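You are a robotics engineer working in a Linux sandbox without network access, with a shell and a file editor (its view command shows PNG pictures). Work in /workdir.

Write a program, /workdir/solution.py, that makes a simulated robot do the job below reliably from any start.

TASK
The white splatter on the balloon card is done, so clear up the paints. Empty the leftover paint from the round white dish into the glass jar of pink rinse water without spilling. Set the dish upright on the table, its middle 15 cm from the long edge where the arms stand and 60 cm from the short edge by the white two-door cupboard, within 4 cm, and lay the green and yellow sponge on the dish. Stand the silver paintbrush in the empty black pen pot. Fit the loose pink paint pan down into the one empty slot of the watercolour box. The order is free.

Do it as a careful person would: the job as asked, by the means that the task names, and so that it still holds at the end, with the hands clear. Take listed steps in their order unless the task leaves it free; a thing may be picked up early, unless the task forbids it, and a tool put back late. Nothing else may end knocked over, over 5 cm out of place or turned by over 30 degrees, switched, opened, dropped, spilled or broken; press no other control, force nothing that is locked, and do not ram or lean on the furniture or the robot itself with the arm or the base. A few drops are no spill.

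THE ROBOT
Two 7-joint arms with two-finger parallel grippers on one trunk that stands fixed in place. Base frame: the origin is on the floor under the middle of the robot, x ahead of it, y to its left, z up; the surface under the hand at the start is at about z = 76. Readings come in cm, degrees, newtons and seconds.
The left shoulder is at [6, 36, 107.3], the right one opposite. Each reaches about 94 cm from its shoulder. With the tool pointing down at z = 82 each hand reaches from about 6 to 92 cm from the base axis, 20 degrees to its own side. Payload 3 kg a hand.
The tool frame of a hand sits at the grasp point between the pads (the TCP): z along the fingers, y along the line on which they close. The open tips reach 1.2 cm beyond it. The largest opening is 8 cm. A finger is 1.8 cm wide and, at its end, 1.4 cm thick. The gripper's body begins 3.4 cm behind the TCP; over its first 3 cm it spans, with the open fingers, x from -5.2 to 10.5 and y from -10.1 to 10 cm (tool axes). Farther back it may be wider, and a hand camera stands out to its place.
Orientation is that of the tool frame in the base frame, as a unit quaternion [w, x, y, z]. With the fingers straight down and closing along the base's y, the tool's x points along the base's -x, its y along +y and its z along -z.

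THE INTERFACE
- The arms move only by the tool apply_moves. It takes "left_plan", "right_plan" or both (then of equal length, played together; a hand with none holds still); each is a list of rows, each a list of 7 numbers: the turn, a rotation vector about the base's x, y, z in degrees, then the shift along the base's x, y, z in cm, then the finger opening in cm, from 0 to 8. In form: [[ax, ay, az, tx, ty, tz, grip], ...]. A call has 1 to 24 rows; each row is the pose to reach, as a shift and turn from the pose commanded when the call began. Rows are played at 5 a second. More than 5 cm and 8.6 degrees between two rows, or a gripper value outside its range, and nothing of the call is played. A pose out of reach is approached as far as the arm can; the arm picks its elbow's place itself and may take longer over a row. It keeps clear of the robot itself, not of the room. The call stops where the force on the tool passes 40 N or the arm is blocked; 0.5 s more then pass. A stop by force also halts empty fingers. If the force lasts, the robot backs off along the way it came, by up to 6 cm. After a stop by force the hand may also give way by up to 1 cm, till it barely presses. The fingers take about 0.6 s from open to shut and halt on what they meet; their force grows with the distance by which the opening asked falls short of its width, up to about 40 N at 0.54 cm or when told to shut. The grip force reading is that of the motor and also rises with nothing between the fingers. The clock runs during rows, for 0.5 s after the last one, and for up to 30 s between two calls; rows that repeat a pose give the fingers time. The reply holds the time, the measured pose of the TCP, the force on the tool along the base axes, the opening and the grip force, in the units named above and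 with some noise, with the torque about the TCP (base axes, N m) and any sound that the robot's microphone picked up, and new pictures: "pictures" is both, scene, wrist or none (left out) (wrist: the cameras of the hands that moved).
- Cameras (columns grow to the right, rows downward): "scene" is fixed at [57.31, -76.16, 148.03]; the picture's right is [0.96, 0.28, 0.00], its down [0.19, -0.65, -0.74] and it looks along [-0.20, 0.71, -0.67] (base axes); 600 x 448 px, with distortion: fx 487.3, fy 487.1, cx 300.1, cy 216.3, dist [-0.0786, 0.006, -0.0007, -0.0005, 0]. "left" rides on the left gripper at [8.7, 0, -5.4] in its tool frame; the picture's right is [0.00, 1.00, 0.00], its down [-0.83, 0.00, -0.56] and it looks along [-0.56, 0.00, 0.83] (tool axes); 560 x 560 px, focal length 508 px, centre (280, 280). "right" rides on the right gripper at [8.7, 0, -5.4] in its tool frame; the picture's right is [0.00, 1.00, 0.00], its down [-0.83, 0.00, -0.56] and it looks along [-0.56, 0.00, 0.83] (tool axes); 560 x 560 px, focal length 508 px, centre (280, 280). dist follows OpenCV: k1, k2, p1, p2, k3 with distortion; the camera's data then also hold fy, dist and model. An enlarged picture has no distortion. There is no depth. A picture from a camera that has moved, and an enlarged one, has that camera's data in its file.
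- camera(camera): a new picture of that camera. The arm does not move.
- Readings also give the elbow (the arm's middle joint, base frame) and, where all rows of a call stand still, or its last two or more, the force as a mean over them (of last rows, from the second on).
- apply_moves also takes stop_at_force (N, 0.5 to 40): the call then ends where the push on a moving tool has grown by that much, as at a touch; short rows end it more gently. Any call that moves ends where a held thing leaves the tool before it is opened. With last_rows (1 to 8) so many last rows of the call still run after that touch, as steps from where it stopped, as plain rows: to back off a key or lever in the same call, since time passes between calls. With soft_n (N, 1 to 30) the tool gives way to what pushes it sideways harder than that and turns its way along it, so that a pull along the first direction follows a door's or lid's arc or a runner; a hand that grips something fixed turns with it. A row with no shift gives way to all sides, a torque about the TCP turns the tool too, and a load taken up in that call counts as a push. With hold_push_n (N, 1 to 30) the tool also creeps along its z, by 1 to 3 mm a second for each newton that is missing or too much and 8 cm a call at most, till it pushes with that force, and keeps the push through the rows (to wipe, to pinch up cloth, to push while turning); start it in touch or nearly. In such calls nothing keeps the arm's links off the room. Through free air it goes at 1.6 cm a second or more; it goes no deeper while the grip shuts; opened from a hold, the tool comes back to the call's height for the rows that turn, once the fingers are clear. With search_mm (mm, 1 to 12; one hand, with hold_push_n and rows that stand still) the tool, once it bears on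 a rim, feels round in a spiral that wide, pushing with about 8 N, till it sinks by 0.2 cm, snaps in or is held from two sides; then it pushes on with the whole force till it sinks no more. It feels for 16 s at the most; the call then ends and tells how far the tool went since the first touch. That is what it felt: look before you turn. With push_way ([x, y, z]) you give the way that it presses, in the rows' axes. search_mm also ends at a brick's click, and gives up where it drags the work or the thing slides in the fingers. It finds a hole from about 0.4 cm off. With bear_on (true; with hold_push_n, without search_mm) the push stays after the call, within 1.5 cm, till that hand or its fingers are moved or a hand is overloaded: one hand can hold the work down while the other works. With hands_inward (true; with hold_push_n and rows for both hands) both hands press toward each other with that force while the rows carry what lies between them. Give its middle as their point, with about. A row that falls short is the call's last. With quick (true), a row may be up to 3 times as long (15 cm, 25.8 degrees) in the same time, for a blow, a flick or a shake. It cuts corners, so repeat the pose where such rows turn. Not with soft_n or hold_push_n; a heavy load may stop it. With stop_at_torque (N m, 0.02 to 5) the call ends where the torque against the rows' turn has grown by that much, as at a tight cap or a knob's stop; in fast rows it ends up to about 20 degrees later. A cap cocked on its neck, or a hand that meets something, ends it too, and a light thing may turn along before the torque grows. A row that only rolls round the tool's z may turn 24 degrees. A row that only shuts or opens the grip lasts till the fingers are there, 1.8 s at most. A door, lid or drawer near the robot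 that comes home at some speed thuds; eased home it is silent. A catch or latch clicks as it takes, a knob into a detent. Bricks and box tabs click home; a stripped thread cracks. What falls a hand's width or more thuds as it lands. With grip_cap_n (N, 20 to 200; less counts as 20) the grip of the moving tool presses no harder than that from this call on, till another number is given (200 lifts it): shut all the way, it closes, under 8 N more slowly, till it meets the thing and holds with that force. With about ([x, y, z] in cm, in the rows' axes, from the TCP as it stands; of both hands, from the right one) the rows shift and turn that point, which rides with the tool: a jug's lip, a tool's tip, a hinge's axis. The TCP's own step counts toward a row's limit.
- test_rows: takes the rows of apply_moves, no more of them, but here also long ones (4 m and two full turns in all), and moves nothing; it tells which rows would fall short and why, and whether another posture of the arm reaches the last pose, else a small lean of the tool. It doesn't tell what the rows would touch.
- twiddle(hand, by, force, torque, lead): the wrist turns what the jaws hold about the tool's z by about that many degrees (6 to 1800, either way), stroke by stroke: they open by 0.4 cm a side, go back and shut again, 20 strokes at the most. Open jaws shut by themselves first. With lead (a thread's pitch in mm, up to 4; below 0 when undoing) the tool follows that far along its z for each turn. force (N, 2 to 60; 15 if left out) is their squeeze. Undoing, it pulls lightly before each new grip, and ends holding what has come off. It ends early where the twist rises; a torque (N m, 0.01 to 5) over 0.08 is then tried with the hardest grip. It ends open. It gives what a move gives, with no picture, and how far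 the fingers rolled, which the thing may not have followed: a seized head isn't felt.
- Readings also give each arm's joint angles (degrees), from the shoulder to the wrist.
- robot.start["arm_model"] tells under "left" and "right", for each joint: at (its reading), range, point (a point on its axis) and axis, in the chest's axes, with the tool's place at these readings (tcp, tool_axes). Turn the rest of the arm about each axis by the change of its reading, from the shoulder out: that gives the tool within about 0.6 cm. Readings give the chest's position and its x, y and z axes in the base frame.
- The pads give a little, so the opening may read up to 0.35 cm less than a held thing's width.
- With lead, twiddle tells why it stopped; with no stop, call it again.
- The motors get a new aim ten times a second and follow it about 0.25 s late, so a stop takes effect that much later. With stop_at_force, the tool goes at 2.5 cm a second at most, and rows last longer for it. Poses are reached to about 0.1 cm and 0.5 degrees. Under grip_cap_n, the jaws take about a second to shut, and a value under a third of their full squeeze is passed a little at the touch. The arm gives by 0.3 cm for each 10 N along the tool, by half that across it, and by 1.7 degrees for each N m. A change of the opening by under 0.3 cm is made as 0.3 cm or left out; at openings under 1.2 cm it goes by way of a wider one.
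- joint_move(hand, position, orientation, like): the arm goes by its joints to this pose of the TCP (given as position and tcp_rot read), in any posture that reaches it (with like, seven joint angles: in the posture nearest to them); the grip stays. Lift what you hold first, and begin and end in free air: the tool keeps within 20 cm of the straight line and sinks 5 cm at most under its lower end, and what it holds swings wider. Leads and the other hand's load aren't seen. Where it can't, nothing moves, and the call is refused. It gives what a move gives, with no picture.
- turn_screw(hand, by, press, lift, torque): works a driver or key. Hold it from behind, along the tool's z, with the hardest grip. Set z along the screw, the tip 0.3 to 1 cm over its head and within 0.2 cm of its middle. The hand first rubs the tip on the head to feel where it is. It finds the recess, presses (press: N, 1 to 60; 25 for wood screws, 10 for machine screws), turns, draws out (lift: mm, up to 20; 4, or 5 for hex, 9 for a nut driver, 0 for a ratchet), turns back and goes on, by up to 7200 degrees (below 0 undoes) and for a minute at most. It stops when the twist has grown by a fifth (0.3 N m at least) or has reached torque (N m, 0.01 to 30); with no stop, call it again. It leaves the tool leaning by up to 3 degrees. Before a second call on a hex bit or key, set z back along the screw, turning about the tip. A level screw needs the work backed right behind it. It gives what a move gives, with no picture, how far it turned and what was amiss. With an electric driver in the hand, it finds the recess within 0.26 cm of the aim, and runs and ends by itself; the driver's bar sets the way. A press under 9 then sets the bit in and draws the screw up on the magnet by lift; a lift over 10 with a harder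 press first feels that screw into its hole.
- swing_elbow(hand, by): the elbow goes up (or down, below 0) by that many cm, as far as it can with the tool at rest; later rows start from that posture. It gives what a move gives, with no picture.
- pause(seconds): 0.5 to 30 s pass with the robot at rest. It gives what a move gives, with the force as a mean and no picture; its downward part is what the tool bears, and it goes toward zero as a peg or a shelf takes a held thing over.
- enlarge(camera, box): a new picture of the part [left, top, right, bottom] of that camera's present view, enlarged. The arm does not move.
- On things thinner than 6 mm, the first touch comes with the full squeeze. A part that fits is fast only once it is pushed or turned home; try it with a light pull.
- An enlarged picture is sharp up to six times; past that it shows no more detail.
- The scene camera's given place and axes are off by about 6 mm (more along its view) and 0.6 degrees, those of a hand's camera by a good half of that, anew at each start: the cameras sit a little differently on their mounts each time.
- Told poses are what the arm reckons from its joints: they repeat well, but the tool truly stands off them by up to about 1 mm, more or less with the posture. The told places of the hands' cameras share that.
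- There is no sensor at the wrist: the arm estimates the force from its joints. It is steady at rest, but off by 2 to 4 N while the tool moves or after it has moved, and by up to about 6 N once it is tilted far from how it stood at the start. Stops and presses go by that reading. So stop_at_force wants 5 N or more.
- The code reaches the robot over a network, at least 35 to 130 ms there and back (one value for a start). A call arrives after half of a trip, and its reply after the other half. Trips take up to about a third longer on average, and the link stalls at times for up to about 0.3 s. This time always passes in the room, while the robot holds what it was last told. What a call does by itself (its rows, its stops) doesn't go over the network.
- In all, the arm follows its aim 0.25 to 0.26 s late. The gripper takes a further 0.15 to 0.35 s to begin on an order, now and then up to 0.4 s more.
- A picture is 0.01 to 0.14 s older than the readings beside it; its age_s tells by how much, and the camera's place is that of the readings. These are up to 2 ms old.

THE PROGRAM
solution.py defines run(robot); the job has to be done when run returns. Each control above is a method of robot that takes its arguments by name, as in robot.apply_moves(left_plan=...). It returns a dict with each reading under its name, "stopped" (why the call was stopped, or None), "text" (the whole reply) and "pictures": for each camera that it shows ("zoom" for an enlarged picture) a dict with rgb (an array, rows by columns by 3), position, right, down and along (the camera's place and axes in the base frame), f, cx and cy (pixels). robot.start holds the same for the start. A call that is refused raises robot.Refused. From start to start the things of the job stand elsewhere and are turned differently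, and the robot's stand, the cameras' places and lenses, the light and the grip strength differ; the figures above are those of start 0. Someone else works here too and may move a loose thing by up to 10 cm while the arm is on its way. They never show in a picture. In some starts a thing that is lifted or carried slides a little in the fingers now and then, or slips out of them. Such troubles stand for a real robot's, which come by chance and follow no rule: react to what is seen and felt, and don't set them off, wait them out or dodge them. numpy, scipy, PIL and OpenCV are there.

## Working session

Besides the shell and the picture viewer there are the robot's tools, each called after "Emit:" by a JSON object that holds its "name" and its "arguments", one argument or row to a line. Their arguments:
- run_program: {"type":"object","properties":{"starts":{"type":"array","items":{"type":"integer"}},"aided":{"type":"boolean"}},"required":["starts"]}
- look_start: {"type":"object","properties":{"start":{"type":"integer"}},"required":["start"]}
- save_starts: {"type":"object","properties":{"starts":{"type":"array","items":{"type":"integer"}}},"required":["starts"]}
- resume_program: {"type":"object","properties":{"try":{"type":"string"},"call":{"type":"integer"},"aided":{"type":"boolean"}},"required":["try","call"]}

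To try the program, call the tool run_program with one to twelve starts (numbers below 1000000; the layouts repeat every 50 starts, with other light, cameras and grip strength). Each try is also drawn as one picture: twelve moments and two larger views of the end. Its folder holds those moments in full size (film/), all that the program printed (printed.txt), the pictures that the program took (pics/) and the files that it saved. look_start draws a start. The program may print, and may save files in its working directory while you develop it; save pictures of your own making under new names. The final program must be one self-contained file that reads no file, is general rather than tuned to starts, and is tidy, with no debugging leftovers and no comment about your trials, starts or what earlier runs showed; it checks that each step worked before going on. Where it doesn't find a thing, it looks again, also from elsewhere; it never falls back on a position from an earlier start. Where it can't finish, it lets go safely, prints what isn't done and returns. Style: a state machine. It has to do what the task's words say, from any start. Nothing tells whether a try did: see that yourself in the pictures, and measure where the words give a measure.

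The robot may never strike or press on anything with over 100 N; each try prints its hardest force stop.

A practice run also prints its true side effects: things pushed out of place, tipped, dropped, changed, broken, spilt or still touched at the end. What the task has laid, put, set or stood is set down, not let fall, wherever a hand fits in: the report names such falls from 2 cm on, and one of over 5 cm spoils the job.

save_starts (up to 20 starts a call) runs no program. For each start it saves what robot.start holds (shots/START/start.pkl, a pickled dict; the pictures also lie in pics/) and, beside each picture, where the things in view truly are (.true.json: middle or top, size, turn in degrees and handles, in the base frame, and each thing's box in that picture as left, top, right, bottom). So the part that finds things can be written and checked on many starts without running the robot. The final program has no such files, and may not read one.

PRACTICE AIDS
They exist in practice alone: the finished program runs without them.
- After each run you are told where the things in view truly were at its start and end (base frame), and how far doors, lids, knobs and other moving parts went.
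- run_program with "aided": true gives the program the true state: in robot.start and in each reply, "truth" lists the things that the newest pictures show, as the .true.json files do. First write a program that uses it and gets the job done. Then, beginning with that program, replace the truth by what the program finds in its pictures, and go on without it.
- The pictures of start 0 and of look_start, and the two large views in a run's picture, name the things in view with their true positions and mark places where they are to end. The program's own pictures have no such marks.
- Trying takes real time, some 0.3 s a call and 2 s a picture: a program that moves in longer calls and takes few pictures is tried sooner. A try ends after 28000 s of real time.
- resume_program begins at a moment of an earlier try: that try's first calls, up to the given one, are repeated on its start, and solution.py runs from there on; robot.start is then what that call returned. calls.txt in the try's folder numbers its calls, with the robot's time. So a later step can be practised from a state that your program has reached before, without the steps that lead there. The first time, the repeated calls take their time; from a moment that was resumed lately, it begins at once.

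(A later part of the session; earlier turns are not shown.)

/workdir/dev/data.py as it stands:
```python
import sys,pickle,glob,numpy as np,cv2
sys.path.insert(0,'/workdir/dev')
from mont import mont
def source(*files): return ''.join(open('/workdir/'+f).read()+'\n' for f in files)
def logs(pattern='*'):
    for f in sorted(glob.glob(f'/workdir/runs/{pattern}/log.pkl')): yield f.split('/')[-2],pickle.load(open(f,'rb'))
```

```bash
cd /workdir && sed -n 1,330p src/p4_job.py
```

```text
# ======================================================================== the job

# How a thing is handled: the finger openings before and in the grip, the finger gaps that mean it
# is held, the level on which it is carried, and where the hand's camera can see past it.
Handling = namedtuple("Handling", "opening squeeze gaps level window")
HANDLING = {
    "pan": Handling(7.6, 0.0, (3.0, 5.8), TABLE_Z + 7.5, (0.2, -0.2)),
    "dish": Handling(2.6, 0.0, (0.12, 0.9), TABLE_Z + 14, (0.0, -0.27)),
    "sponge": Handling(8.0, 5.0, (4.5, 6.3), TABLE_Z + 14, (0.0, -0.25)),
    "brush": Handling(3.0, 0.0, (0.4, 1.5), TABLE_Z + 14, (0.29, 0.0)),
}
# A way to handle a thing: its pose at the start, the tool's pose on it, and its pose on the target.
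Move = namedtuple("Move", "start grip end")

HOVER, CLOSE_UP = 14.0, 4.0
# Points of the table to look down on, as (arm, x, y).
SURVEY = [("left", 36, 50), ("left", 36, 14), ("left", 64, 24), ("right", 36, -24), ("right", 66, -14)]
SEARCH = [(None, x, y) for x in (30, 48, 66) for y in (60, 36, 12, -12, -36)]
BRUSH_GRIP, BRUSH_LEAN, BRUSH_FOOT = 13.4, 26.0, 2.2
POUR_TILTS = (0, 14, 30, 48, 65, 82, 100)
ATTEMPTS = 5
CHORES = {"pan": "fit the pink pan into its slot",
          "pour": "empty the dish into the jar",
          "dish": "set the dish at its place",
          "sponge": "lay the sponge on the dish",
          "brush": "stand the brush in the pot"}


def grips_of(name, place):
    """Ways to take a thing that lies at place, as (cost, its pose, the tool's pose on it)."""
    if name == "pan":
        for flip, crosswise, lean in product((0, 180), (0, 90), (25, 30, 19, 34, 8, -5)):
            grip = turn(Z, crosswise) @ frame(-0.012 * lean, 0, 0, 180) @ leaning(-lean)
            cost = abs(lean - 25) / 6 + crosswise / 60
            yield cost, place @ turn(Z, flip), raised(grip, 0.55 - lowest_fingertip(grip, 0))
    elif name == "dish":
        for yaw, side in product(range(0, 360, 20), (-1, 1)):
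            grip = shift(0, 4.0 * side, 2.55) @ leaning(3, -DISH_WALL_SLOPE * side)
            yield 0, frame(*place_of(place), yaw), grip
    elif name == "sponge":
        for flip, lean in product((0, 180), (0, -12, -24, 10)):
            yield abs(lean + 3) / 15, place @ turn(Z, flip), shift(z=2.3) @ leaning(lean)
    else:
        for lean, roll in product((10, 0, 17), (0, -15, 15)):
            tool = place @ frame(BRUSH_GRIP, 0, 0, 180) @ leaning(lean, roll)
            tool = raised(tool, max(0.0, TABLE_Z + 0.12 - lowest_fingertip(tool, 3.0)))
            if difference(tool, place @ shift(BRUSH_GRIP))[0] < 0.95:
                yield abs(lean - 10) / 12 + abs(roll) / 10, place, inverse(place) @ tool


def lowest_fingertip(tool, opening):
    return carry(tool, list(product((-0.9, 0.9), (-opening / 2 - 1, opening / 2 + 1), (1.2,))))[:, 2].min()


def sighting(tool, point, window):
    """The tool, shifted on its level so that its camera has the point in the window."""
    camera = tool @ CAMERA
    ray = camera[:3, :3] @ (*window, 1)
    hit = place_of(camera) + ray * (point[2] - camera[2, 3]) / min(ray[2], -0.3)
    return shift(*(point - hit)[:2]) @ tool


def transfers(name, move, target, sight_z):
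    """Routes that lift a held thing, swing it to where its camera sees the target, and bring it over."""
    end = target @ move.end
    lifted, above = (at_height(pose, HANDLING[name].level) @ move.grip for pose in (move.start, end))
    lookout = sighting(above, place_of(at_height(target, sight_z)), HANDLING[name].window)
    least = wrap(yaw_of(end) - yaw_of(move.start))
    for yaw_turn in (least, least - np.copysign(360, least)):
        if abs(yaw_turn) < 270:
            yield abs(yaw_turn) / 200, [lifted, *swing(lifted, lookout, yaw_turn), above]


def routes_onto(name, start, grip, target, ends, sight_z=TABLE_Z):
    """Routes that put a held thing down at one of the ends, given as (cost, pose in the target's frame)."""
    for cost, end in ends:
        move = Move(start, grip, end)
        for turning, poses in transfers(name, move, target, sight_z):
            there = target @ end @ grip
            yield Route(cost + turning, [*poses, there, backed(there, 8)], move)


def any_yaw(z=0.0):
    return [(0, frame(0, 0, z, yaw)) for yaw in range(0, 360, 20)]


def pouring(spout, tilt):
    """The dish tilted over a jar; spout is the middle of the jar's mouth, with x towards the lip."""
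    sine, cosine = np.sin(np.radians(tilt)), np.cos(np.radians(tilt))
    lip = shift(-0.3, 0, 1.3 + max(0.0, DISH_HEIGHT * cosine - 1.5 * sine, 0.03 * (tilt - 65)))
    return spout @ lip @ turn(Y, tilt) @ shift(-DISH_RADIUS, 0, -DISH_HEIGHT)


class Job:
    """The state machine. Each state is a method that gives the next state, or None at the end."""

    def __init__(self, robot):
        self.link = Link(robot)
        self.arms = {name: Arm(self.link, name) for name in ("left", "right")}
        self.planner = Planner(list(self.arms.values()))
        self.places, self.lost = {}, {}
        self.eyes = Eyes(self.link, self.places)
        self.done = set()
        self.counts = Counter()
        self.chore = "survey"
        self.arm = self.held = self.grip = self.watched = self.goal = None

    def run(self):
        state = self.survey
        while state:
            try:
                state = state()
            except Setback as setback:
                print(f"{self.chore}: {setback}")
                state = self.recover if self.count("setback") <= 5 * ATTEMPTS else None
        for chore, words in CHORES.items():
            if chore not in self.done:
                print("Not done:", words)

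    def count(self, *event):
        self.counts[event] += 1
        return self.counts[event]

    # ---- states

    def survey(self):
        pictures = [self.overview(x, y, side) for side, x, y in SURVEY]
        for name in MODELS:
            if name != "brush" or "box" in self.places:
                self.eyes.scan(filter(None, pictures), name)
        return self.choose

    def choose(self):
        firsts = {"pan": self.take_pan, "pour": self.take_dish, "dish": self.take_dish,
                  "sponge": self.take_sponge, "brush": self.take_brush}
        needs = {"dish": "pour", "sponge": "dish"}
        for chore in CHORES:
            ready = chore not in needs or needs[chore] in self.done
            if ready and chore not in self.done and self.count(chore) <= ATTEMPTS:
                self.chore = chore
                return firsts[chore]
        self.chore = "inspect"
        return self.inspect if self.count("inspect") <= 3 else self.park

    def take_pan(self):
        self.need("corner", "box")
        if self.counts["insert",] and self.sees("box", self.eyes.pan_is_seated, 26):
            self.done.add("pan")
            return self.choose
        self.need("pan")
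        return self.fit_pan if self.take("pan", self.pan_routes) else self.take_pan

    def fit_pan(self):
        self.bring_to("box", self.pan_routes)
        if not self.insert_pan():
            if self.count("jam") % 4 == 0:
                raise Setback("the pan does not go into the slot")
            return self.fit_pan
        self.let_go(6.6)
        return self.check_pan

    def check_pan(self):
        if not self.eyes.pan_is_seated(self.eyes.picture(self.arm)):
            raise Setback("the pan is not down in its slot")
        self.done.add("pan")
        return self.choose

    def take_dish(self):
        self.need("corner", "jar", "sponge")
        if self.places["sponge"][2, 3] > TABLE_Z + 1 or not self.choose_goal():
            self.relay("sponge")
            if not self.choose_goal():
                raise Setback("there is no room at the dish's place")
        self.need("dish")
        if "pour" in self.done:
            return self.set_dish if self.take("dish", self.dish_routes) else self.take_dish
        return self.pour if self.take("dish", self.pour_routes) else self.take_dish

    def pour(self):
        end = self.bring_to("jar", self.pour_routes).end
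        spout = self.places["jar"] @ end
        poses = [pouring(spout, tilt) @ self.grip for tilt in POUR_TILTS]
        self.carry([at_height(pouring(spout, 0), HANDLING["dish"].level) @ self.grip, poses[0]])
        try:
            for pose in poses[1:]:
                if not self.stays("jar"):
                    return self.pour
                self.carry([pose], swivel=2.5, ease=False)
            self.link.call("pause", seconds=3)
        finally:
            nearest = int(np.argmin([difference(pose, self.arm.pose)[1] for pose in poses]))
            self.arm.follow(poses[nearest::-1], swivel=5)
        self.check_hold()
        self.done.add("pour")
        self.chore = "dish"
        return self.set_dish

    def set_dish(self):
        if not self.choose_goal():
            raise Setback("there is no room at the dish's place")
        self.put_down(self.dish_routes, self.goal)
        return self.check_dish

    def check_dish(self):
        picture = self.overview(*self.goal[:2, 3], self.arm.name, 28)
        if picture is None or not self.eyes.find(picture, "dish") or not self.is_at_goal("dish"):
            raise Setback("the dish is not at its place")
        if not self.eyes.dish_is_empty(picture) and self.count("pour again") == 1:
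            self.done.remove("pour")
            raise Setback("paint is left in the dish")
        self.done.add("dish")
        return self.choose

    def take_sponge(self):
        self.need("dish", "sponge")
        self.confirm_dish()
        return self.lay_sponge if self.take("sponge", self.sponge_routes) else self.take_sponge

    def lay_sponge(self):
        end = self.bring_to("dish", self.sponge_routes).end
        self.confirm_dish()
        if not self.set_down(self.places["dish"] @ end, onto="dish"):
            return self.lay_sponge
        if not self.eyes.sponge_is_laid(self.eyes.picture(self.arm)):
            raise Setback("the sponge is not on the dish")
        self.done.add("sponge")
        return self.choose

    def take_brush(self):
        self.need("corner", "box", "pot", "brush")
        return self.stand_brush if self.take("brush", self.brush_routes) else self.take_brush

    def stand_brush(self):
        end = self.bring_to("pot", self.brush_routes).end
        place = self.places["pot"] @ end
        entry = shift(*(self.places["pot"] - place)[:2, 3], POT_HEIGHT - 1.5) @ place
        if not self.set_down(place, onto="pot", entry=entry):
            return self.stand_brush
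        if not self.eyes.brush_is_stood(self.eyes.picture(self.arm)):
            raise Setback("the brush is not in the pot")
        self.done.add("brush")
        return self.choose

    def inspect(self):
        """Look once more at all that was done; what no longer holds is done again."""
        checks = {"brush": ("pot", lambda picture: self.eyes.find(picture, "pot") and self.eyes.brush_is_stood(picture)),
                  "pan": ("box", self.eyes.pan_is_seated),
                  "sponge": ("dish", lambda picture: self.eyes.sponge_is_laid(picture) and self.is_at_goal("sponge"))}
        undone = [chore for chore, (name, check) in checks.items() if chore in self.done and not self.sees(name, check)]
        for chore in undone:
            print(f"inspect: the {chore} is not where it was put")
            for name in ("sponge", "dish") if chore == "sponge" else (chore,):
                self.done.discard(name)
                self.forget(name)
        return self.choose if undone else self.park

    def recover(self):
        if self.held:
            self.link.call("pause", seconds=1)
            self.put_back()
        if self.arm:
            self.back_off()
        self.forget("dish" if self.chore == "pour" else self.chore)
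        return self.choose

    def park(self):
        self.planner.travel(self.arm, self.arm.parked, self.obstacles())
        return None

    # ---- what is where

    def obstacles(self, but=None):
        corner = self.places.get("corner")
        x, y, doubt = (*corner[:2, 3], 0) if corner is not None else (23, 62, 6)
        prisms = [Prism(frame(x + (x0 + x1) / 2, y + (y0 + y1) / 2, 0), ((x1 - x0) / 2, (y1 - y0) / 2), doubt,
                        TABLE_Z + z0, TABLE_Z + z1) for x0, x1, y0, y1, z0, z1 in KEEP_OUT]
        shapes = {"jar": (shift(), (0, 0), JAR_RADIUS, JAR_HEIGHT),
                  "pot": (shift(), (0, 0), *((10, 22) if self.counts["let go", "pot"] else (POT_RADIUS, POT_HEIGHT))),
                  "dish": (shift(), (0, 0), DISH_RADIUS, DISH_HEIGHT),
                  "sponge": (shift(), np.divide(SPONGE_SIZE[:2], 2), 0, SPONGE_SIZE[2]),
                  "pan": (shift(), np.divide(PAN_SIZE[:2], 2), 0, PAN_SIZE[2]),
                  "brush": (shift(BRUSH_LENGTH / 2), (BRUSH_LENGTH / 2, 0), 0.5, 2.75),
                  "box": (shift(*BOX_MIDDLE), BOX_HALF, 0, BOX_HEIGHT - 0.3)}
        for name, (middle, half, radius, height) in shapes.items():
            if name in self.places and name != but and name not in self.done & {"pan", "brush"}:
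                place = self.places[name]
                level = TABLE_Z if name == "box" else place[2, 3]
                prisms.append(Prism(upright(place @ middle), half, radius, TABLE_Z, level + height))
        return prisms

    def room_at(self, points, but):
        """Level distance from the points to the nearest thing."""
        points = np.column_stack([np.asarray(points)[:, :2], np.full(len(points), TABLE_Z + 0.1)])
        return distance_to_prisms(points, self.obstacles(but)).min()

    def is_at_goal(self, name):
        return apart(self.places[name], self.places["corner"] @ shift(*DISH_GOAL)) < 3.2

    def confirm_dish(self):
        if not self.is_at_goal("dish"):
            self.done.discard("dish")
            raise Setback("the dish has been moved")

    def choose_goal(self):
        """Pick the spot nearest to the dish's place that has room for dish and sponge; False if none has."""
        middle = self.places["corner"] @ shift(*DISH_GOAL)
        for off, room in ((0, 6.2), (1.2, 6.2), (2.2, 6.2), (2.2, 4.8)):
            spots = [middle @ turn(Z, angle) @ shift(off) for angle in range(0, 360, 45)]
            rooms = [self.room_at([place_of(spot)], "dish") for spot in spots]
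            if max(rooms) > room:
                self.goal = spots[int(np.argmax(rooms))]
                return True
        return False

    def free_spots(self, name, near):
        """Poses on the open table for a thing, clear of the dish's place, the nearest first."""
        corner = self.places["corner"]
        middle = shift(BRUSH_LENGTH / 2) if name == "brush" else shift()
        lying = shift(z=0.25) @ turn(Y, -1.5) if name == "brush" else shift()
        spots = [corner @ frame(x, y, 0, yaw) @ inverse(middle) @ lying
                 for x in range(12, 41, 4) for y in range(-96, -39, 4) for yaw in range(0, 360, 45)]
        spots.sort(key=lambda spot: apart(spot @ middle, near) + self.planner.random.uniform(0, 6))
        goal = place_of(corner @ shift(*DISH_GOAL))
        for spot in spots:
            outline = carry(spot, np.outer(np.linspace(0, 2, 7), place_of(middle)))
            if (self.room_at(outline, name) > (3.5 if name == "brush" else 8) and outline[:, 0].min() > corner[0, 3] + 6
                    and np.linalg.norm(outline - goal, axis=1).min() > 12):
                yield spot

    # ---- looking
```

```bash
cd /workdir && sed -n 330,630p src/p4_job.py
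```

```text
    # ---- looking

    def overview(self, x, y, side=None, distance=50.0):
        """A picture of a point of the table from above, or None if no hand gets there."""
        routes = []
        for yaw, tilt in product(range(0, 360, 30), (0, 10, -10, 20, 30)):
            camera = frame(x, y, TABLE_Z, yaw) @ leaning(tilt - CAMERA_PITCH) @ CAMERA
            camera[:3, 3] = (x, y, TABLE_Z) - distance * camera[:3, 2]
            routes.append(Route(abs(tilt) / 6, [camera @ inverse(CAMERA)], None))
        if not self.begin(self.planner.choose(routes, self.obstacles(), 8.0, self.arms.get(side))):
            return None
        if self.arm.name not in self.eyes.mounts:
            self.arm.set_fingers(3.5)
            self.eyes.calibrate(self.arm)
        if self.arm.opening < 8:
            self.arm.set_fingers(8.0)
        return self.eyes.picture(self.arm)

    def sees(self, name, check, distance=46.0):
        """Whether a check holds over a thing, from this distance or else from a little farther."""
        for farther in (0, 9):
            self.need(name)
            picture = self.overview(*self.places[name][:2, 3], None, distance + farther)
            if picture is not None and check(picture):
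                return True
        return False

    def forget(self, name):
        if name in self.places:
            self.lost[name] = self.places.pop(name)

    def need(self, *names):
        """Search the table until these things are found, beginning where they were lost."""
        for name in names:
            spots = [(None, *self.lost[name][:2, 3])] if name in self.lost else []
            for side, x, y in spots + SURVEY + SEARCH:
                if name not in self.places:
                    self.eyes.scan(filter(None, [self.overview(x, y, side)]), name)
            if name not in self.places:
                raise Setback(f"cannot find the {name}")

    def view(self):
        """A picture from the working hand, with what it holds covered."""
        picture = self.eyes.picture(self.arm)
        if self.held:
            picture.cover(carry(self.held_pose(), BODIES[self.held]))
        return picture

    def look_at(self, name):
        """Update a thing's place from the working hand's camera; tells whether it was seen."""
        picture = self.view()
        if name != "box":
            return self.eyes.find(picture, name)
        return self.eyes.find_slot(picture) or self.eyes.find(picture, "box") and self.eyes.find_slot(picture)

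    def watch(self):
        """Take a new picture with the idle hand; gives the one before."""
        before, self.watched = self.watched, self.eyes.picture(self.planner.other(self.arm))
        self.watched.cover(carry(self.held_pose(), BODIES[self.held]))
        return before

    def stays(self, target):
        """Whether the target, hidden from the working hand, is still in place as the idle hand sees it."""
        if self.eyes.has_stayed(target, self.watch(), self.watched) or self.count("alarm", target) > 3:
            return True
        print(f"{self.chore}: the {target} may have been moved")
        return False

    # ---- routes

    def pan_routes(self, start, grip):
        by_its_ends = abs(grip[1, 1]) > 0.9 and grip[0, 2] > 0.2
        ends = [(0, shift(z=0.7))] if by_its_ends else []
        return routes_onto("pan", start, grip, self.places["box"], ends, TABLE_Z + BOX_HEIGHT)

    def pour_routes(self, start, grip):
        jar = self.places["jar"]
        for yaw_turn in range(-120, 121, 30):
            end = frame(0, 0, JAR_HEIGHT, yaw_of(start) + yaw_turn - yaw_of(jar))
            tilted = [pouring(jar @ end, tilt) @ grip for tilt in POUR_TILTS[::2]]
            turning, poses = next(transfers("dish", Move(start, grip, end), jar, TABLE_Z + JAR_HEIGHT))
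            poses[-1] = at_height(pouring(jar @ end, 0), HANDLING["dish"].level) @ grip
            yield Route(turning, [*poses, *tilted], Move(start, grip, end))

    def dish_routes(self, start, grip):
        return routes_onto("dish", start, grip, self.goal, any_yaw())

    def sponge_routes(self, start, grip):
        return routes_onto("sponge", start, grip, self.places["dish"], any_yaw(DISH_HEIGHT), TABLE_Z + DISH_HEIGHT)

    def brush_routes(self, start, grip):
        standing = shift(-BRUSH_FOOT) @ turn(Y, BRUSH_LEAN - 90)
        ends = [(abs(roll) / 25, foot @ standing @ turn(X, roll)) for _, foot in any_yaw(POT_FLOOR + 0.1) for roll in (0, -25, 25)]
        return routes_onto("brush", start, grip, self.places["pot"], ends, TABLE_Z + POT_HEIGHT)

    def plans_to_take(self, name, routes_from):
        routes = []
        for cost, start, grip in grips_of(name, self.places[name]):
            reach = [backed(start @ grip, HOVER), start @ grip]
            routes += [Route(cost + route.cost, reach + route.poses, route.note) for route in routes_from(start, grip)]
        return self.planner.choose(routes, self.obstacles(name), HANDLING[name].opening) if routes else []

    def route_from_here(self, routes_from):
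        """The best route for the held thing that the arm can follow, or None."""
        here = self.arm.pose
        routes = [route._replace(poses=[here, *route.poses]) for route in routes_from(self.held_pose(), self.grip)]
        plans = routes and self.planner.choose(routes, self.obstacles(self.held), self.arm.gap, self.arm, True)
        return next((plan.route for plan in plans[:8] if self.arm.can_follow(plan.route.poses[1:])), None)

    # ---- handling

    def begin(self, plans):
        """Bring an arm to the beginning of the best plan that it can follow, with the other arm parked."""
        for plan in plans[:6]:
            self.arm, other = plan.arm, self.planner.other(plan.arm)
            if (self.planner.travel(other, other.parked, self.obstacles())
                    and self.planner.travel(plan.arm, plan.joints, self.obstacles())
                    and (len(plan.route.poses) == 1 or plan.arm.can_follow(plan.route.poses[1:]))):
                return plan
        return None

    def take(self, name, routes_from, may_relay=True):
        """Pick a thing up in a grip that suits its route; False if it had to be laid elsewhere first."""
        handling = HANDLING[name]
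        for _ in range(4):
            plan = self.begin(self.plans_to_take(name, routes_from))
            if not plan:
                if not may_relay or self.count("relay", name) > 3:
                    raise Setback(f"no arm can handle the {name} where it lies")
                self.relay(name, routes_from)
                return False
            if self.arm.opening != handling.opening:
                self.arm.set_fingers(handling.opening)
            self.places[name] = plan.route.note.start
            grip = plan.route.note.grip
            if self.close_in(name, grip):
                break
        else:
            raise Setback(f"the {name} does not stay where it was seen")
        self.arm.set_fingers(handling.squeeze)
        self.link.call("pause", seconds=0.5)
        self.held, self.grip = name, grip
        self.carry([raised(self.arm.pose, 3)], step=0.8)
        self.check_hold()
        return True

    def close_in(self, name, grip):
        """Bring the open fingers round a thing, looking on the way; False if it is no longer there."""
        for distance, tolerance in ((CLOSE_UP, 2.5), (0.0, 1.2)):
            before = self.places[name]
            seen = self.look_at(name)
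            far, angle = difference(before @ grip, self.places[name] @ grip)
            if not seen or far > tolerance or angle > 15:
                print(f"{self.chore}: the {name} is not where it was seen")
                self.back_off()
                if not seen:
                    self.forget(name)
                    self.need(name)
                return False
            tool = self.places[name] @ grip
            if distance:
                self.arm.move([backed(tool, distance)], step=2.5)
            else:
                self.arm.move([backed(tool, 2.5), tool], step=0.5, stop_at_force=8)
        return True

    def held_pose(self):
        return self.arm.pose @ inverse(self.grip)

    def holds(self):
        """Whether the thing is in the fingers; the soft sponge does not show in their gap."""
        low, high = HANDLING[self.held].gaps
        return low < self.arm.gap < high and (self.held != "sponge" or self.eyes.sponge_is_held(self.arm, self.held_pose()))

    def check_hold(self):
        """Make sure that the thing is still in the fingers, and see how it sits there."""
        if not self.holds():
            raise Setback(f"the {self.held} is not in the fingers")
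        if self.held in HELD_MODELS:
            self.grip = inverse(self.eyes.find_held(self.arm, self.held, self.held_pose())) @ self.arm.pose

    def carry(self, poses, **pace):
        full = self.held == "dish" and "pour" not in self.done
        gentle = {"step": 1.0, "swivel": 4, "ease": True} if full else {"step": 2.5, "ease": True}
        self.arm.move(poses, **{**gentle, **pace})
        if self.arm.gap < HANDLING[self.held].gaps[0]:
            raise Setback(f"the {self.held} has slipped out")

    def bring_to(self, target, routes_from):
        """Carry the held thing to where the target is in sight, following the target if it has moved."""
        for _ in range(4):
            route = self.route_from_here(routes_from)
            if route is None:
                raise Setback(f"the {self.held} cannot be brought to the {target} in this grip")
            self.carry(route.poses[1:5])
            self.check_hold()
            self.watch()
            before = self.places[target]
            if not self.look_at(target):
                ray = (self.arm.pose @ CAMERA)[:3, :3] @ (*HANDLING[self.held].window, 1)
                self.carry([shift(*(-16 * ray)) @ self.arm.pose])
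                if not self.look_at(target):
                    self.forget(target)
                    raise Setback(f"the {target} is no longer where it was")
            elif apart(before, self.places[target]) < 2.5:
                return route.note
        raise Setback(f"the {target} does not stay where it was seen")

    def put_down(self, routes_from, spot):
        """Carry the held thing to a spot of the table and set it down there."""
        route = self.route_from_here(routes_from)
        if route is None:
            raise Setback(f"the {self.held} cannot be set down there in this grip")
        self.carry(route.poses[1:5])
        self.check_hold()
        self.set_down(spot @ route.note.end)

    def set_down(self, place, onto=None, entry=None):
        """Lower the held thing to place until it bears, and let go; False if what it goes onto has moved."""
        entry = raised(place, 5) if entry is None else entry
        self.carry([at_height(entry, HANDLING[self.held].level) @ self.grip])
        for pose in (entry, raised(place, 2)):
            if onto and not self.stays(onto):
                return False
            self.arm.move([pose @ self.grip], step=1.5, stop_at_force=10)
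        self.arm.follow([raised(place, -0.3 if self.held == "sponge" else -1.4) @ self.grip], step=0.15, stop_at_force=5)
        if onto and not self.stays(onto):
            return False
        self.count("let go", onto)
        self.places[self.held] = place
        self.let_go(HANDLING[self.held].opening)
        return True

    def let_go(self, opening):
        self.arm.set_fingers(opening)
        self.held = None
        self.arm.move([backed(self.arm.pose, 3)], step=0.6)
        self.arm.move([backed(self.arm.pose, HOVER - 3)])

    def back_off(self):
        """Take an empty hand up, clear of the things."""
        if self.arm.pose[2, 3] < TABLE_Z + HOVER:
            self.arm.follow([backed(self.arm.pose, 4)], step=1)
            self.arm.follow([at_height(self.arm.pose, TABLE_Z + HOVER + 2)])

    def put_back(self):
        """Set the held thing down on the table, where it was taken if it can be; else open the empty fingers."""
        name, was = self.held, self.places[self.held]
        free = was[2, 3] < TABLE_Z + 1 and (name == "brush" or self.room_at([place_of(was)], name) > 5.5)
        for spot in [was] * int(free) + list(islice(self.free_spots(name, self.held_pose()), 12)):
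            if self.held and self.holds():
                ends = any_yaw() if name == "dish" else [(0, shift())]
                try:
                    self.put_down(lambda start, grip: routes_onto(name, start, grip, spot, ends), spot)
                except Setback as setback:
                    print(f"putting the {name} back: {setback}")
        if self.held:
            if self.holds():
                self.arm.follow([at_height(self.arm.pose, TABLE_Z + 1.5)], step=0.5, stop_at_force=6)
            self.places[name], self.held = self.held_pose(), None
            self.forget(name)
            self.arm.set_fingers(HANDLING[name].opening)

    def relay(self, name, onward=None):
        """Lay a thing on a free spot of the table, one from which it can be taken for its onward route."""
        was = self.places[name]
        for spot in islice(self.free_spots(name, shift(46, 0)), 25):
            def routes_from(start, grip):
                return routes_onto(name, start, grip, spot, [(0, shift())])

            self.places[name] = spot
            suitable = onward is None or self.plans_to_take(name, onward)
            self.places[name] = was
            if suitable and self.plans_to_take(name, routes_from):
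                self.take(name, routes_from, may_relay=False)
                self.put_down(routes_from, spot)
                return
        raise Setback(f"there is no spot to lay the {name} on")

    def insert_pan(self):
        """Dip one corner of the pan into the slot, slide it against the walls, and level it on the way down."""
        tilted = turn(Y, -7) @ turn(X, -4.2)
        self.carry([self.places["box"] @ shift(0.25, -0.25, 1.2) @ self.grip])
        self.check_hold()
        if not self.eyes.slot_has_stayed(self.view()):
            return False
        slot = self.places["box"]
        self.count("insert")
        self.arm.move([slot @ shift(0.25, -0.25, 0.8) @ tilted @ self.grip], step=0.4, swivel=2)
        path = [shift(0.25, -0.25, 0.03) @ tilted, shift(-0.17, 0.17, 0.03) @ tilted,
                shift(-0.1, 0.1, -0.22), shift(-0.05, 0.05, -0.42)]
        self.arm.follow([slot @ pose @ self.grip for pose in path], step=0.06, swivel=1, stop_at_force=10)
        self.check_hold()
        if self.held_pose()[2, 3] > slot[2, 3] - 0.2 or tilt_of(self.held_pose()) > 5:
            self.arm.move([raised(self.arm.pose, 1.5)], step=0.3)
            return False
        return True


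def run(robot):
    Job(robot).run()
```

```bash
cd /workdir && cat dev/v.py dev/log_eyes.py dev/wrap.py dev/build.sh dev/stats.py dev/ed.py; ls runs runs/022* | head -80; df -h /workdir | tail -1
```

```text
"""helpers for logs of runs with the real eyes;  python3 dev/v.py RUN [size idx...]"""
import sys,time; sys.path.insert(0,'/workdir/dev')
from data import *
exec(source('src/p1_head.py','src/p2_vision.py','src/p3_motion.py')+open('/workdir/dev/log_eyes.py').read().split('def log_eyes')[0])
np.set_printoptions(precision=2,suppress=True,linewidth=220)
def model_of(k): return {'fingers':fingers_model(3.5),'slot':BESIDE_SLOT,'stand':STANDING_BRUSH}.get(k) or (HELD_MODELS[k[1:]] if k[0]=='h' else MODELS[k])
def pic(e,held=False):
    p=Picture(e['pic'],e['gains'],e.get('mount',shift()))
    for s in(-1,1): p.cover(carry(e['tool'],(FINGER+(0,e['gap']/2,0))*(1,s,1)))
    if held and e['held']: p.cover(carry(e['held'][1],BODIES[e['held'][0]]))
    return p
def draw(p,model,pose,im=None,col=(0,255,0)):
    im=(p.rgb.clip(0,1)*255*(0.75+0.25*p.free[...,None])).astype(np.uint8) if im is None else im
    if pose is not None:
        rows=model.outline if len(model.outline)>20 or not model.patches else model.patches[0][0]
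        for u in p.project(pose[None],rows)[0][0]:
            if abs(u).max()<2000: cv2.circle(im,(int(u[0]*8),int(u[1]*8)),11,col,-1,cv2.LINE_AA,3)
    return im
def best(e):
    b={}
    for k,s,pose in e['fits']:
        if k not in b or s>b[k][0]: b[k]=(s,pose)
    return b
def show(L,idx,S=400,out='a',tag=''):
    ims=[]
    for i in idx:
        e=L[i]; p=pic(e); im=draw(p,None,None); txt=f"{tag}{i} {e['mode']}"
        for k,(s,pose) in best(e).items():
            if len(best(e))<4 or s>model_of(k).enough: draw(p,model_of(k),pose,im); txt+=f' {k}{s:.2f}'
        cv2.putText(im,txt,(3,22),0,.7,(255,255,0),2); ims.append(cv2.resize(im,(S,S),interpolation=cv2.INTER_AREA))
    if out: mont(ims,min(len(ims),1700//S),f'/workdir/view/{out}.png')
    return ims
class FakeArm:
    def __init__(s,e): s.e=e; s.name=e['arm']; s.pose=e['tool']; s.gap=e['gap']
class FakeEyes(Eyes):
    def picture(s,arm): return pic(arm.e)
def calibrated(L):
    if 'mount' not in L[0]:
        ey=FakeEyes(None,{})
        for e in L:
            if e['arm'] not in ey.mounts and (2<e['gap']<5.5): ey.calibrate(FakeArm(e))
        for e in L: e['mount']=ey.mounts.get(e['arm'],shift())
    return L
def load(r): return pickle.load(open(f'/workdir/runs/{r}/log.pkl','rb'))
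if __name__=='__main__':
    L=load(sys.argv[1])
    if len(sys.argv)==2: print(' '.join(f"{i}@{e['call']}:{e['mode']}/"+','.join(f'{k}{s:.2f}' for k,(s,_) in best(e).items()) for i,e in enumerate(L)))
    else: show(L,range(len(L)) if sys.argv[3]=='all' else map(int,sys.argv[3:]),int(sys.argv[2]))
import pickle
LOG=[]; JOB=[None]; LAST={}
NAMES={'pan':'rose paint pan','dish':'mixing dish','jar':'rinsing jar','pot':'pen pot','sponge':'sponge','brush':'round paintbrush','box':'slot of the rose','corner':'craft table'}
MIDS={'pan':(0,0,.55),'dish':(0,0,1.35),'sponge':(0,0,1.6),'brush':(11.05,0,0),'jar':(0,0,5),'pot':(0,0,4.9),'box':(0,0,-1.15)}
def true_mid(name,truth):
    for t in truth or []:
        if t['name'].startswith(NAMES[name]):
            if name=='box' and 'top' in t: return np.array(t['top'])
            if 'centre' in t: return np.array(t['centre'])
def off(name,pose,truth):
    c=true_mid(name,truth) if name in MIDS else None
    return None if c is None or pose is None else (c-carry(pose,MIDS[name])).round(2)
def log_eyes():
    import sys
    _picture=Eyes.picture
    def picture(s,arm):
        call=s.link.call; got=[]
        s.link.call=lambda *a,**k:(got.append(call(*a,**k)),got[-1])[1]
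        try: p=_picture(s,arm)
        finally: del s.link.call
        j=JOB[0]; f=sys._getframe(1); by=f.f_code.co_name; by='look_at' if by=='view' else by
        p.entry=dict(mode=by,name=None,pic=got[0]['pictures'][arm.name],tool=arm.pose,gap=arm.gap,joints=arm.joints,arm=arm.name,truth=got[0].get('truth'),call=CALLS[0],
                     held=j.held and (j.held,j.held_pose()),places=dict(s.places),gains=s.gains[arm.name],mount=s.mounts.get(arm.name,shift()),notes=[],fits=[])
        LOG.append(p.entry); return p
    Eyes.picture=picture
    _refine=Picture.refine
    def refine(s,model,*a,**k):
        m=_refine(s,model,*a,**k)
        key=[n for d,pre in((MODELS,''),(HELD_MODELS,'h'),({'slot':BESIDE_SLOT,'stand':STANDING_BRUSH},'')) for n,v in((pre+n,v) for n,v in d.items()) if v is model]; key=key[0] if key else 'fingers'
        if hasattr(s,'entry'): s.entry['fits'].append((key,m.score,m.pose))
        return m
    Picture.refine=refine
    def wrap_(n):
        f=getattr(Eyes,n)
        def g(s,*a,**k):
            if n=='scan': a=(list(a[0]),a[1])
            r=f(s,*a,**k); e=LOG[-1]; name=[x for x in a if isinstance(x,str)]; name=name[0] if name else None
            e['notes'].append((n,name,r)); e['name']=name or e['name']
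            if n in('scan','find'):
                if name not in s.places or r is False: print('[no %s #%d]'%(name,len(LOG)-1),end=' ')
                else:
                    d=[q for q in (off(name,s.places[name],p.entry['truth']) for p in (a[0] if n=='scan' else a[:1])) if q is not None]
                    if d and np.linalg.norm(d[0])>(1.2 if n=='scan' else .8): print('[%s %s off %s #%d]'%(n,name,d[0],len(LOG)-1),end=' ')
            elif n=='find_held':
                d=off(name,r,e['truth'])
                if r is a[2]: print('[no held %s #%d]'%(name,len(LOG)-1),end=' ')
                elif d is not None and np.linalg.norm(d)>.5: print('[held %s off %s #%d]'%(name,d,len(LOG)-1),end=' ')
            elif n=='find_slot' and r and e['held']:
                d,b=off('pan',e['held'][1],e['truth']),off('box',s.places['box'],e['truth'])
                if d is not None and b is not None: print('[rel %s]'%(d-b).round(2),end=' ')
            elif n=='calibrate': print('[cam %.2f %s]'%(max(f[1] for f in e['fits']),s.mounts[a[0].name][:3,3].round(1) if a[0].name in s.mounts else None),end=' ')
            elif n=='has_stayed':
                b=a[1].silhouette(carry(s.places[name],BODIES[name]))*a[1].free*a[2].free>0; u,v=a[1].layer('edges',1)[b],a[2].layer('edges',1)[b]
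                q=(u*v).sum()/max((u*u).sum(),1e-6); e['ratio']=q
                if q<.7 or b.sum()<100: print('[stay %s %.2f n%d #%d]'%(name,q,b.sum(),len(LOG)-1),end=' ')
            elif not r: print('[%s False #%d]'%(n,len(LOG)-1),end=' ')
            return r
        setattr(Eyes,n,g)
    for n in 'calibrate scan find find_held find_slot slot_has_stayed sponge_is_held pan_is_seated dish_is_empty sponge_is_laid brush_is_stood has_stayed'.split(): wrap_(n)
log_eyes()

import pickle, time, traceback
CALLS=[0]
_call=Link.call
def call(self,control,**kw):
    CALLS[0]+=1
    try: r=_call(self,control,**kw)
    except Refusal as e:
        CALLS[0]-=1; print('   refused',control,kw.get('hand'),np.round(kw.get('position',0)),np.round(kw.get('like',0)),str(e)[-60:]); raise
    if r.get('stopped') and control!='test_rows' and 'as much as was asked' not in r['stopped']: print('   stop @%d'%CALLS[0],control,str(r['stopped'])[:90])
    for l in r['text'].split('\n'):
        if 'sound' in l.lower() or 'hear' in l.lower(): print('   @%d'%CALLS[0],l[:120])
    return r
Link.call=call
def traced(name):
    f=getattr(Job,name)
    def g(self,*a,**k):
        print('@%d:%s%s'%(CALLS[0],name,'-'+a[0] if a and isinstance(a[0],str) else ''),end=' ')
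        return f(self,*a,**k)
    setattr(Job,name,g)
for n in 'take_pan fit_pan take_dish pour set_dish take_sponge lay_sponge take_brush stand_brush inspect recover relay park'.split(): traced(n)
def run(robot):
    t=time.time(); c=time.process_time()
    try: JOB[0]=Job(robot); JOB[0].run()
    finally:
        pickle.dump(LOG,open('log.pkl','wb')); print('calls',CALLS[0],'wall %.0f cpu %.0f'%(time.time()-t,time.process_time()-c))
#!/bin/bash
# build.sh truth | dev | final
cd /workdir
j(){ for f in "$@"; do cat $f; echo; done; }
case $1 in
 truth) j src/p1_head.py src/p3_motion.py src/p4_job.py dev/truth_eyes.py dev/wrap.py > solution.py;;
 dev) j src/p1_head.py src/p2_vision.py src/p3_motion.py src/p4_job.py dev/log_eyes.py dev/wrap.py > solution.py;;
 final) (j src/p1_head.py src/p2_vision.py src/p3_motion.py; cat src/p4_job.py) > solution.py;;
esac
python3 -m py_compile solution.py && wc -l solution.py
"""score statistics of logged fits: python3 dev/stats.py PATTERN"""
from v import *
from collections import defaultdict
R=defaultdict(list); W=defaultdict(list)
for r,L in logs(sys.argv[1]):
    for i,e in enumerate(L):
        for k in MODELS:
            f=[(s,p) for kk,s,p in e['fits'] if kk==k]
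            if not f or e['mode']=='check_pan': continue
            if k=='corner':
                t=[np.array(t['top']) for q in L[:5] for t in q['truth'] or [] if t['name']=='craft table']
                if not t: continue
                d=lambda p: np.linalg.norm(t[0][:2]+(-44,85)-p[:2,3])
            else:
                t=true_mid(k,e['truth'])
                d=lambda p: 9 if t is None else np.linalg.norm((t-carry(p,MIDS[k]))[:2])
            good=[s for s,p in f if d(p)<1.6]; bad=[s for s,p in f if d(p)>=2.5]
            m=e['mode'][:4]+('+'+e['held'][0] if e['held'] else '')
            if good: R[k,m].append((round(max(good),2),r[2:].replace('_start','s'),i))
            if bad: W[k,m].append((round(max(bad),2),r[2:].replace('_start','s'),i))
for key in sorted(set(R)|set(W)):
    a,b=sorted(R[key]),sorted(W[key])[::-1]
    print(key,MODELS[key[0]].enough,'right n=%d med %.2f'%(len(a),np.median([x[0] for x in a]) if a else 0),' '.join('%.2f(%s#%d)'%x for x in a[:3]),'| wrong',' '.join('%.2f(%s#%d)'%x for x in b[:2]))
def edit(p,*pairs):
    p='/workdir/'+p; s=open(p).read()
    for a,b in pairs:
        if isinstance(a,tuple):
            i=s.index(a[0]); k=s.index(a[1],i) if a[1] else len(s); s=s[:i]+b+s[k:]
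        else:
            assert s.count(a)==1,(s.count(a),a); s=s.replace(a,b)
    open(p,'w').write(s)
runs:
012_start0
013_start0
013_start1
013_start2
013_start4
014_start1
015_start10
015_start11
015_start3
015_start5
015_start6
015_start7
015_start8
015_start9
016_start3
017_start9
018_start11
018_start3
018_start5
018_start9
019_start11
019_start3
019_start5
019_start9
020_start0
020_start1
020_start11
020_start2
020_start4
020_start6
020_start7
020_start8
021_start0
021_start10
021_start12
021_start13
021_start14
021_start15
021_start16
021_start17
021_start18
021_start19
022_start18
022_start20
022_start21
022_start22
022_start23
022_start24
022_start25
022_start26
022_start27
022_start28
022_start29

runs/022_start18:
calls.txt
film
film.png
log.pkl
pics
printed.txt
solution.py

runs/022_start20:
calls.txt
film
film.png
log.pkl
pics
printed.txt
solution.py

runs/022_start21:
calls.txt
film
film.png
log.pkl
pics
printed.txt
/dev/vda        252G  4.6G   77G   6% /
```

```bash
cd /workdir && export OMP_NUM_THREADS=1 OPENBLAS_NUM_THREADS=1 && cat runs/022_start27/printed.txt | cut -c1-900; python3 dev/v.py 022_start27 | cut -c1-2500; python3 dev/v.py 022_start27 420 6 7 8 9 12 22 23 29 30 31 32 89
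```

```text
[cam 1.18 [ 0.  -0.  -1.1]] [cam 1.09 [-0.1 -0.2 -0.2]] @27:take_pan [no pan #7] pan: the pan is not where it was seen
[no pan #8] [no pan #9] [no pan #10] [no pan #11] [find pan off [0.31 0.92 0.05] #14] pan: the pan is not where it was seen
@84:fit_pan [rel [-0.03 -0.04  0.07]] [no held pan #23] @97:fit_pan [rel [ 0.03 -0.07 -0.05]] [no held pan #29] [pan_is_seated False #30] pan: the pan is not down in its slot
@113:recover @113:take_pan [pan_is_seated False #31] [pan_is_seated False #32] [no pan #33] [no pan #34] [no pan #35] [no pan #36] [no pan #37] [no pan #38] [no pan #39] [no pan #40] [no pan #41] [no pan #42] [no pan #43] [no pan #44] [no pan #45] [no pan #46] [no pan #47] [no pan #48] [no pan #49] [no pan #50] [no pan #51] [no pan #52] [no pan #53] pan: cannot find the pan
@217:recover @217:take_pan @221:take_dish @238:pour @261:set_dish [held dish off [ 0.5  -0.    0.19] #68] @275:take_sponge @286:lay_sponge @303:take_brush @315:stand_brush @331:inspect [pan_is_seated False #89] [pan_is_seated False #90] inspect: the pan is not where it was put
@351:take_pan @355:inspect @365:park calls 368 wall 686 cpu 79
0@6:calibrate/fingers1.18 1@8:overview/corner1.77,box0.27,jar0.93,pot0.62,dish0.60,sponge0.36,pan0.23,brush1.06 2@11:overview/corner1.54,jar1.35,pot0.63,dish1.83,brush1.12 3@14:overview/corner1.18,box1.61,jar0.73,pot1.17,dish1.04,sponge0.29,brush1.35 4@21:calibrate/fingers1.09 5@23:overview/corner1.46,jar0.42,pot0.53,dish1.91,sponge1.47,pan1.57,brush0.96 6@27:overview/corner1.18,box1.45,jar0.51,pot0.43,dish0.86,pan1.61,brush1.90 7@38:look_at/pan1.06 8@42:overview/pan1.29 9@46:overview/pan0.25 10@49:overview/ 11@52:overview/ 12@58:overview/pan1.57 13@69:look_at/pan1.33 14@71:look_at/pan1.31 15@77:look_at/pan1.17 16@79:look_at/pan1.41 17@84:find_held/hpan3.24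 18@87:find_held/hpan3.00 19@88:watch/ 20@89:look_at/slot3.57 21@91:find_held/hpan2.55 22@92:look_at/slot3.64 23@96:find_held/hpan2.09 24@100:find_held/hpan2.94 25@101:watch/ 26@102:look_at/slot3.54 27@104:find_held/hpan2.48 28@105:look_at/slot3.48 29@109:find_held/hpan1.98 30@113:check_pan/slot3.30,pan0.76 31@117:overview/slot3.28,pan0.75 32@120:overview/slot3.68,pan0.67 33@123:overview/pan0.85 34@127:overview/pan0.24 35@131:overview/ 36@135:overview/ 37@142:overview/pan0.64 38@146:overview/pan1.20 39@152:overview/ 40@155:overview/ 41@159:overview/ 42@163:overview/pan0.39 43@172:overview/pan0.65 44@177:overview/pan0.27 45@180:overview/pan0.34 46@183:overview/pan0.39 47@190:overview/pan0.85 48@193:overview/pan0.78 49@200:overview/pan0.34 50@203:overview/ 51@206:overview/pan0.74 52@209:overview/pan0.79 53@217:overview/pan0.86 54@221:overview/slot3.29,pan1.46 55@231:look_at/dish1.89 56@233:look_at/dish1.71 57@238:find_held/hdish1.05 58@243:find_held/hdish0.91 59@244:watch/ 60@245:look_at/jar1.41 61@247:watch/ 62@249:watch/ 63@251:watch/ 64@253:watch/ 65@255:watch/ 66@257:watch/ 67@261:find_held/hdish0.92 68@264:find_held/hdish0.85 69@275:overview/dish1.88 70@279:look_at/sponge1.39 71@281:look_at/sponge1.29 72@286:sponge_is_held/ 73@290:sponge_is_held/ 74@291:watch/ 75@292:look_at/dish1.68 76@294:watch/ 77@296:watch/ 78@299:watch/ 79@303:lay_sponge/sponge1.38 80@309:look_at/brush1.64 81@311:look_at/brush1.55 82@319:watch/ 83@320:look_at/pot1.17 84@322:watch/ 85@324:watch/ 86@327:watch/ 87@331:stand_brush/stand1.36 88@335:overview/pot1.08,stand1.43 89@339:overview/slot3.70,pan0.54 90@342:overview/slot3.68,pan0.52 91@351:overview/sponge1.45 92@355:overview/slot3.30,pan1.46 93@359:overview/pot1.01,stand1.37 94@362:overview/slot3.70,pan1.45 95@365:overview/sponge1.44
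```

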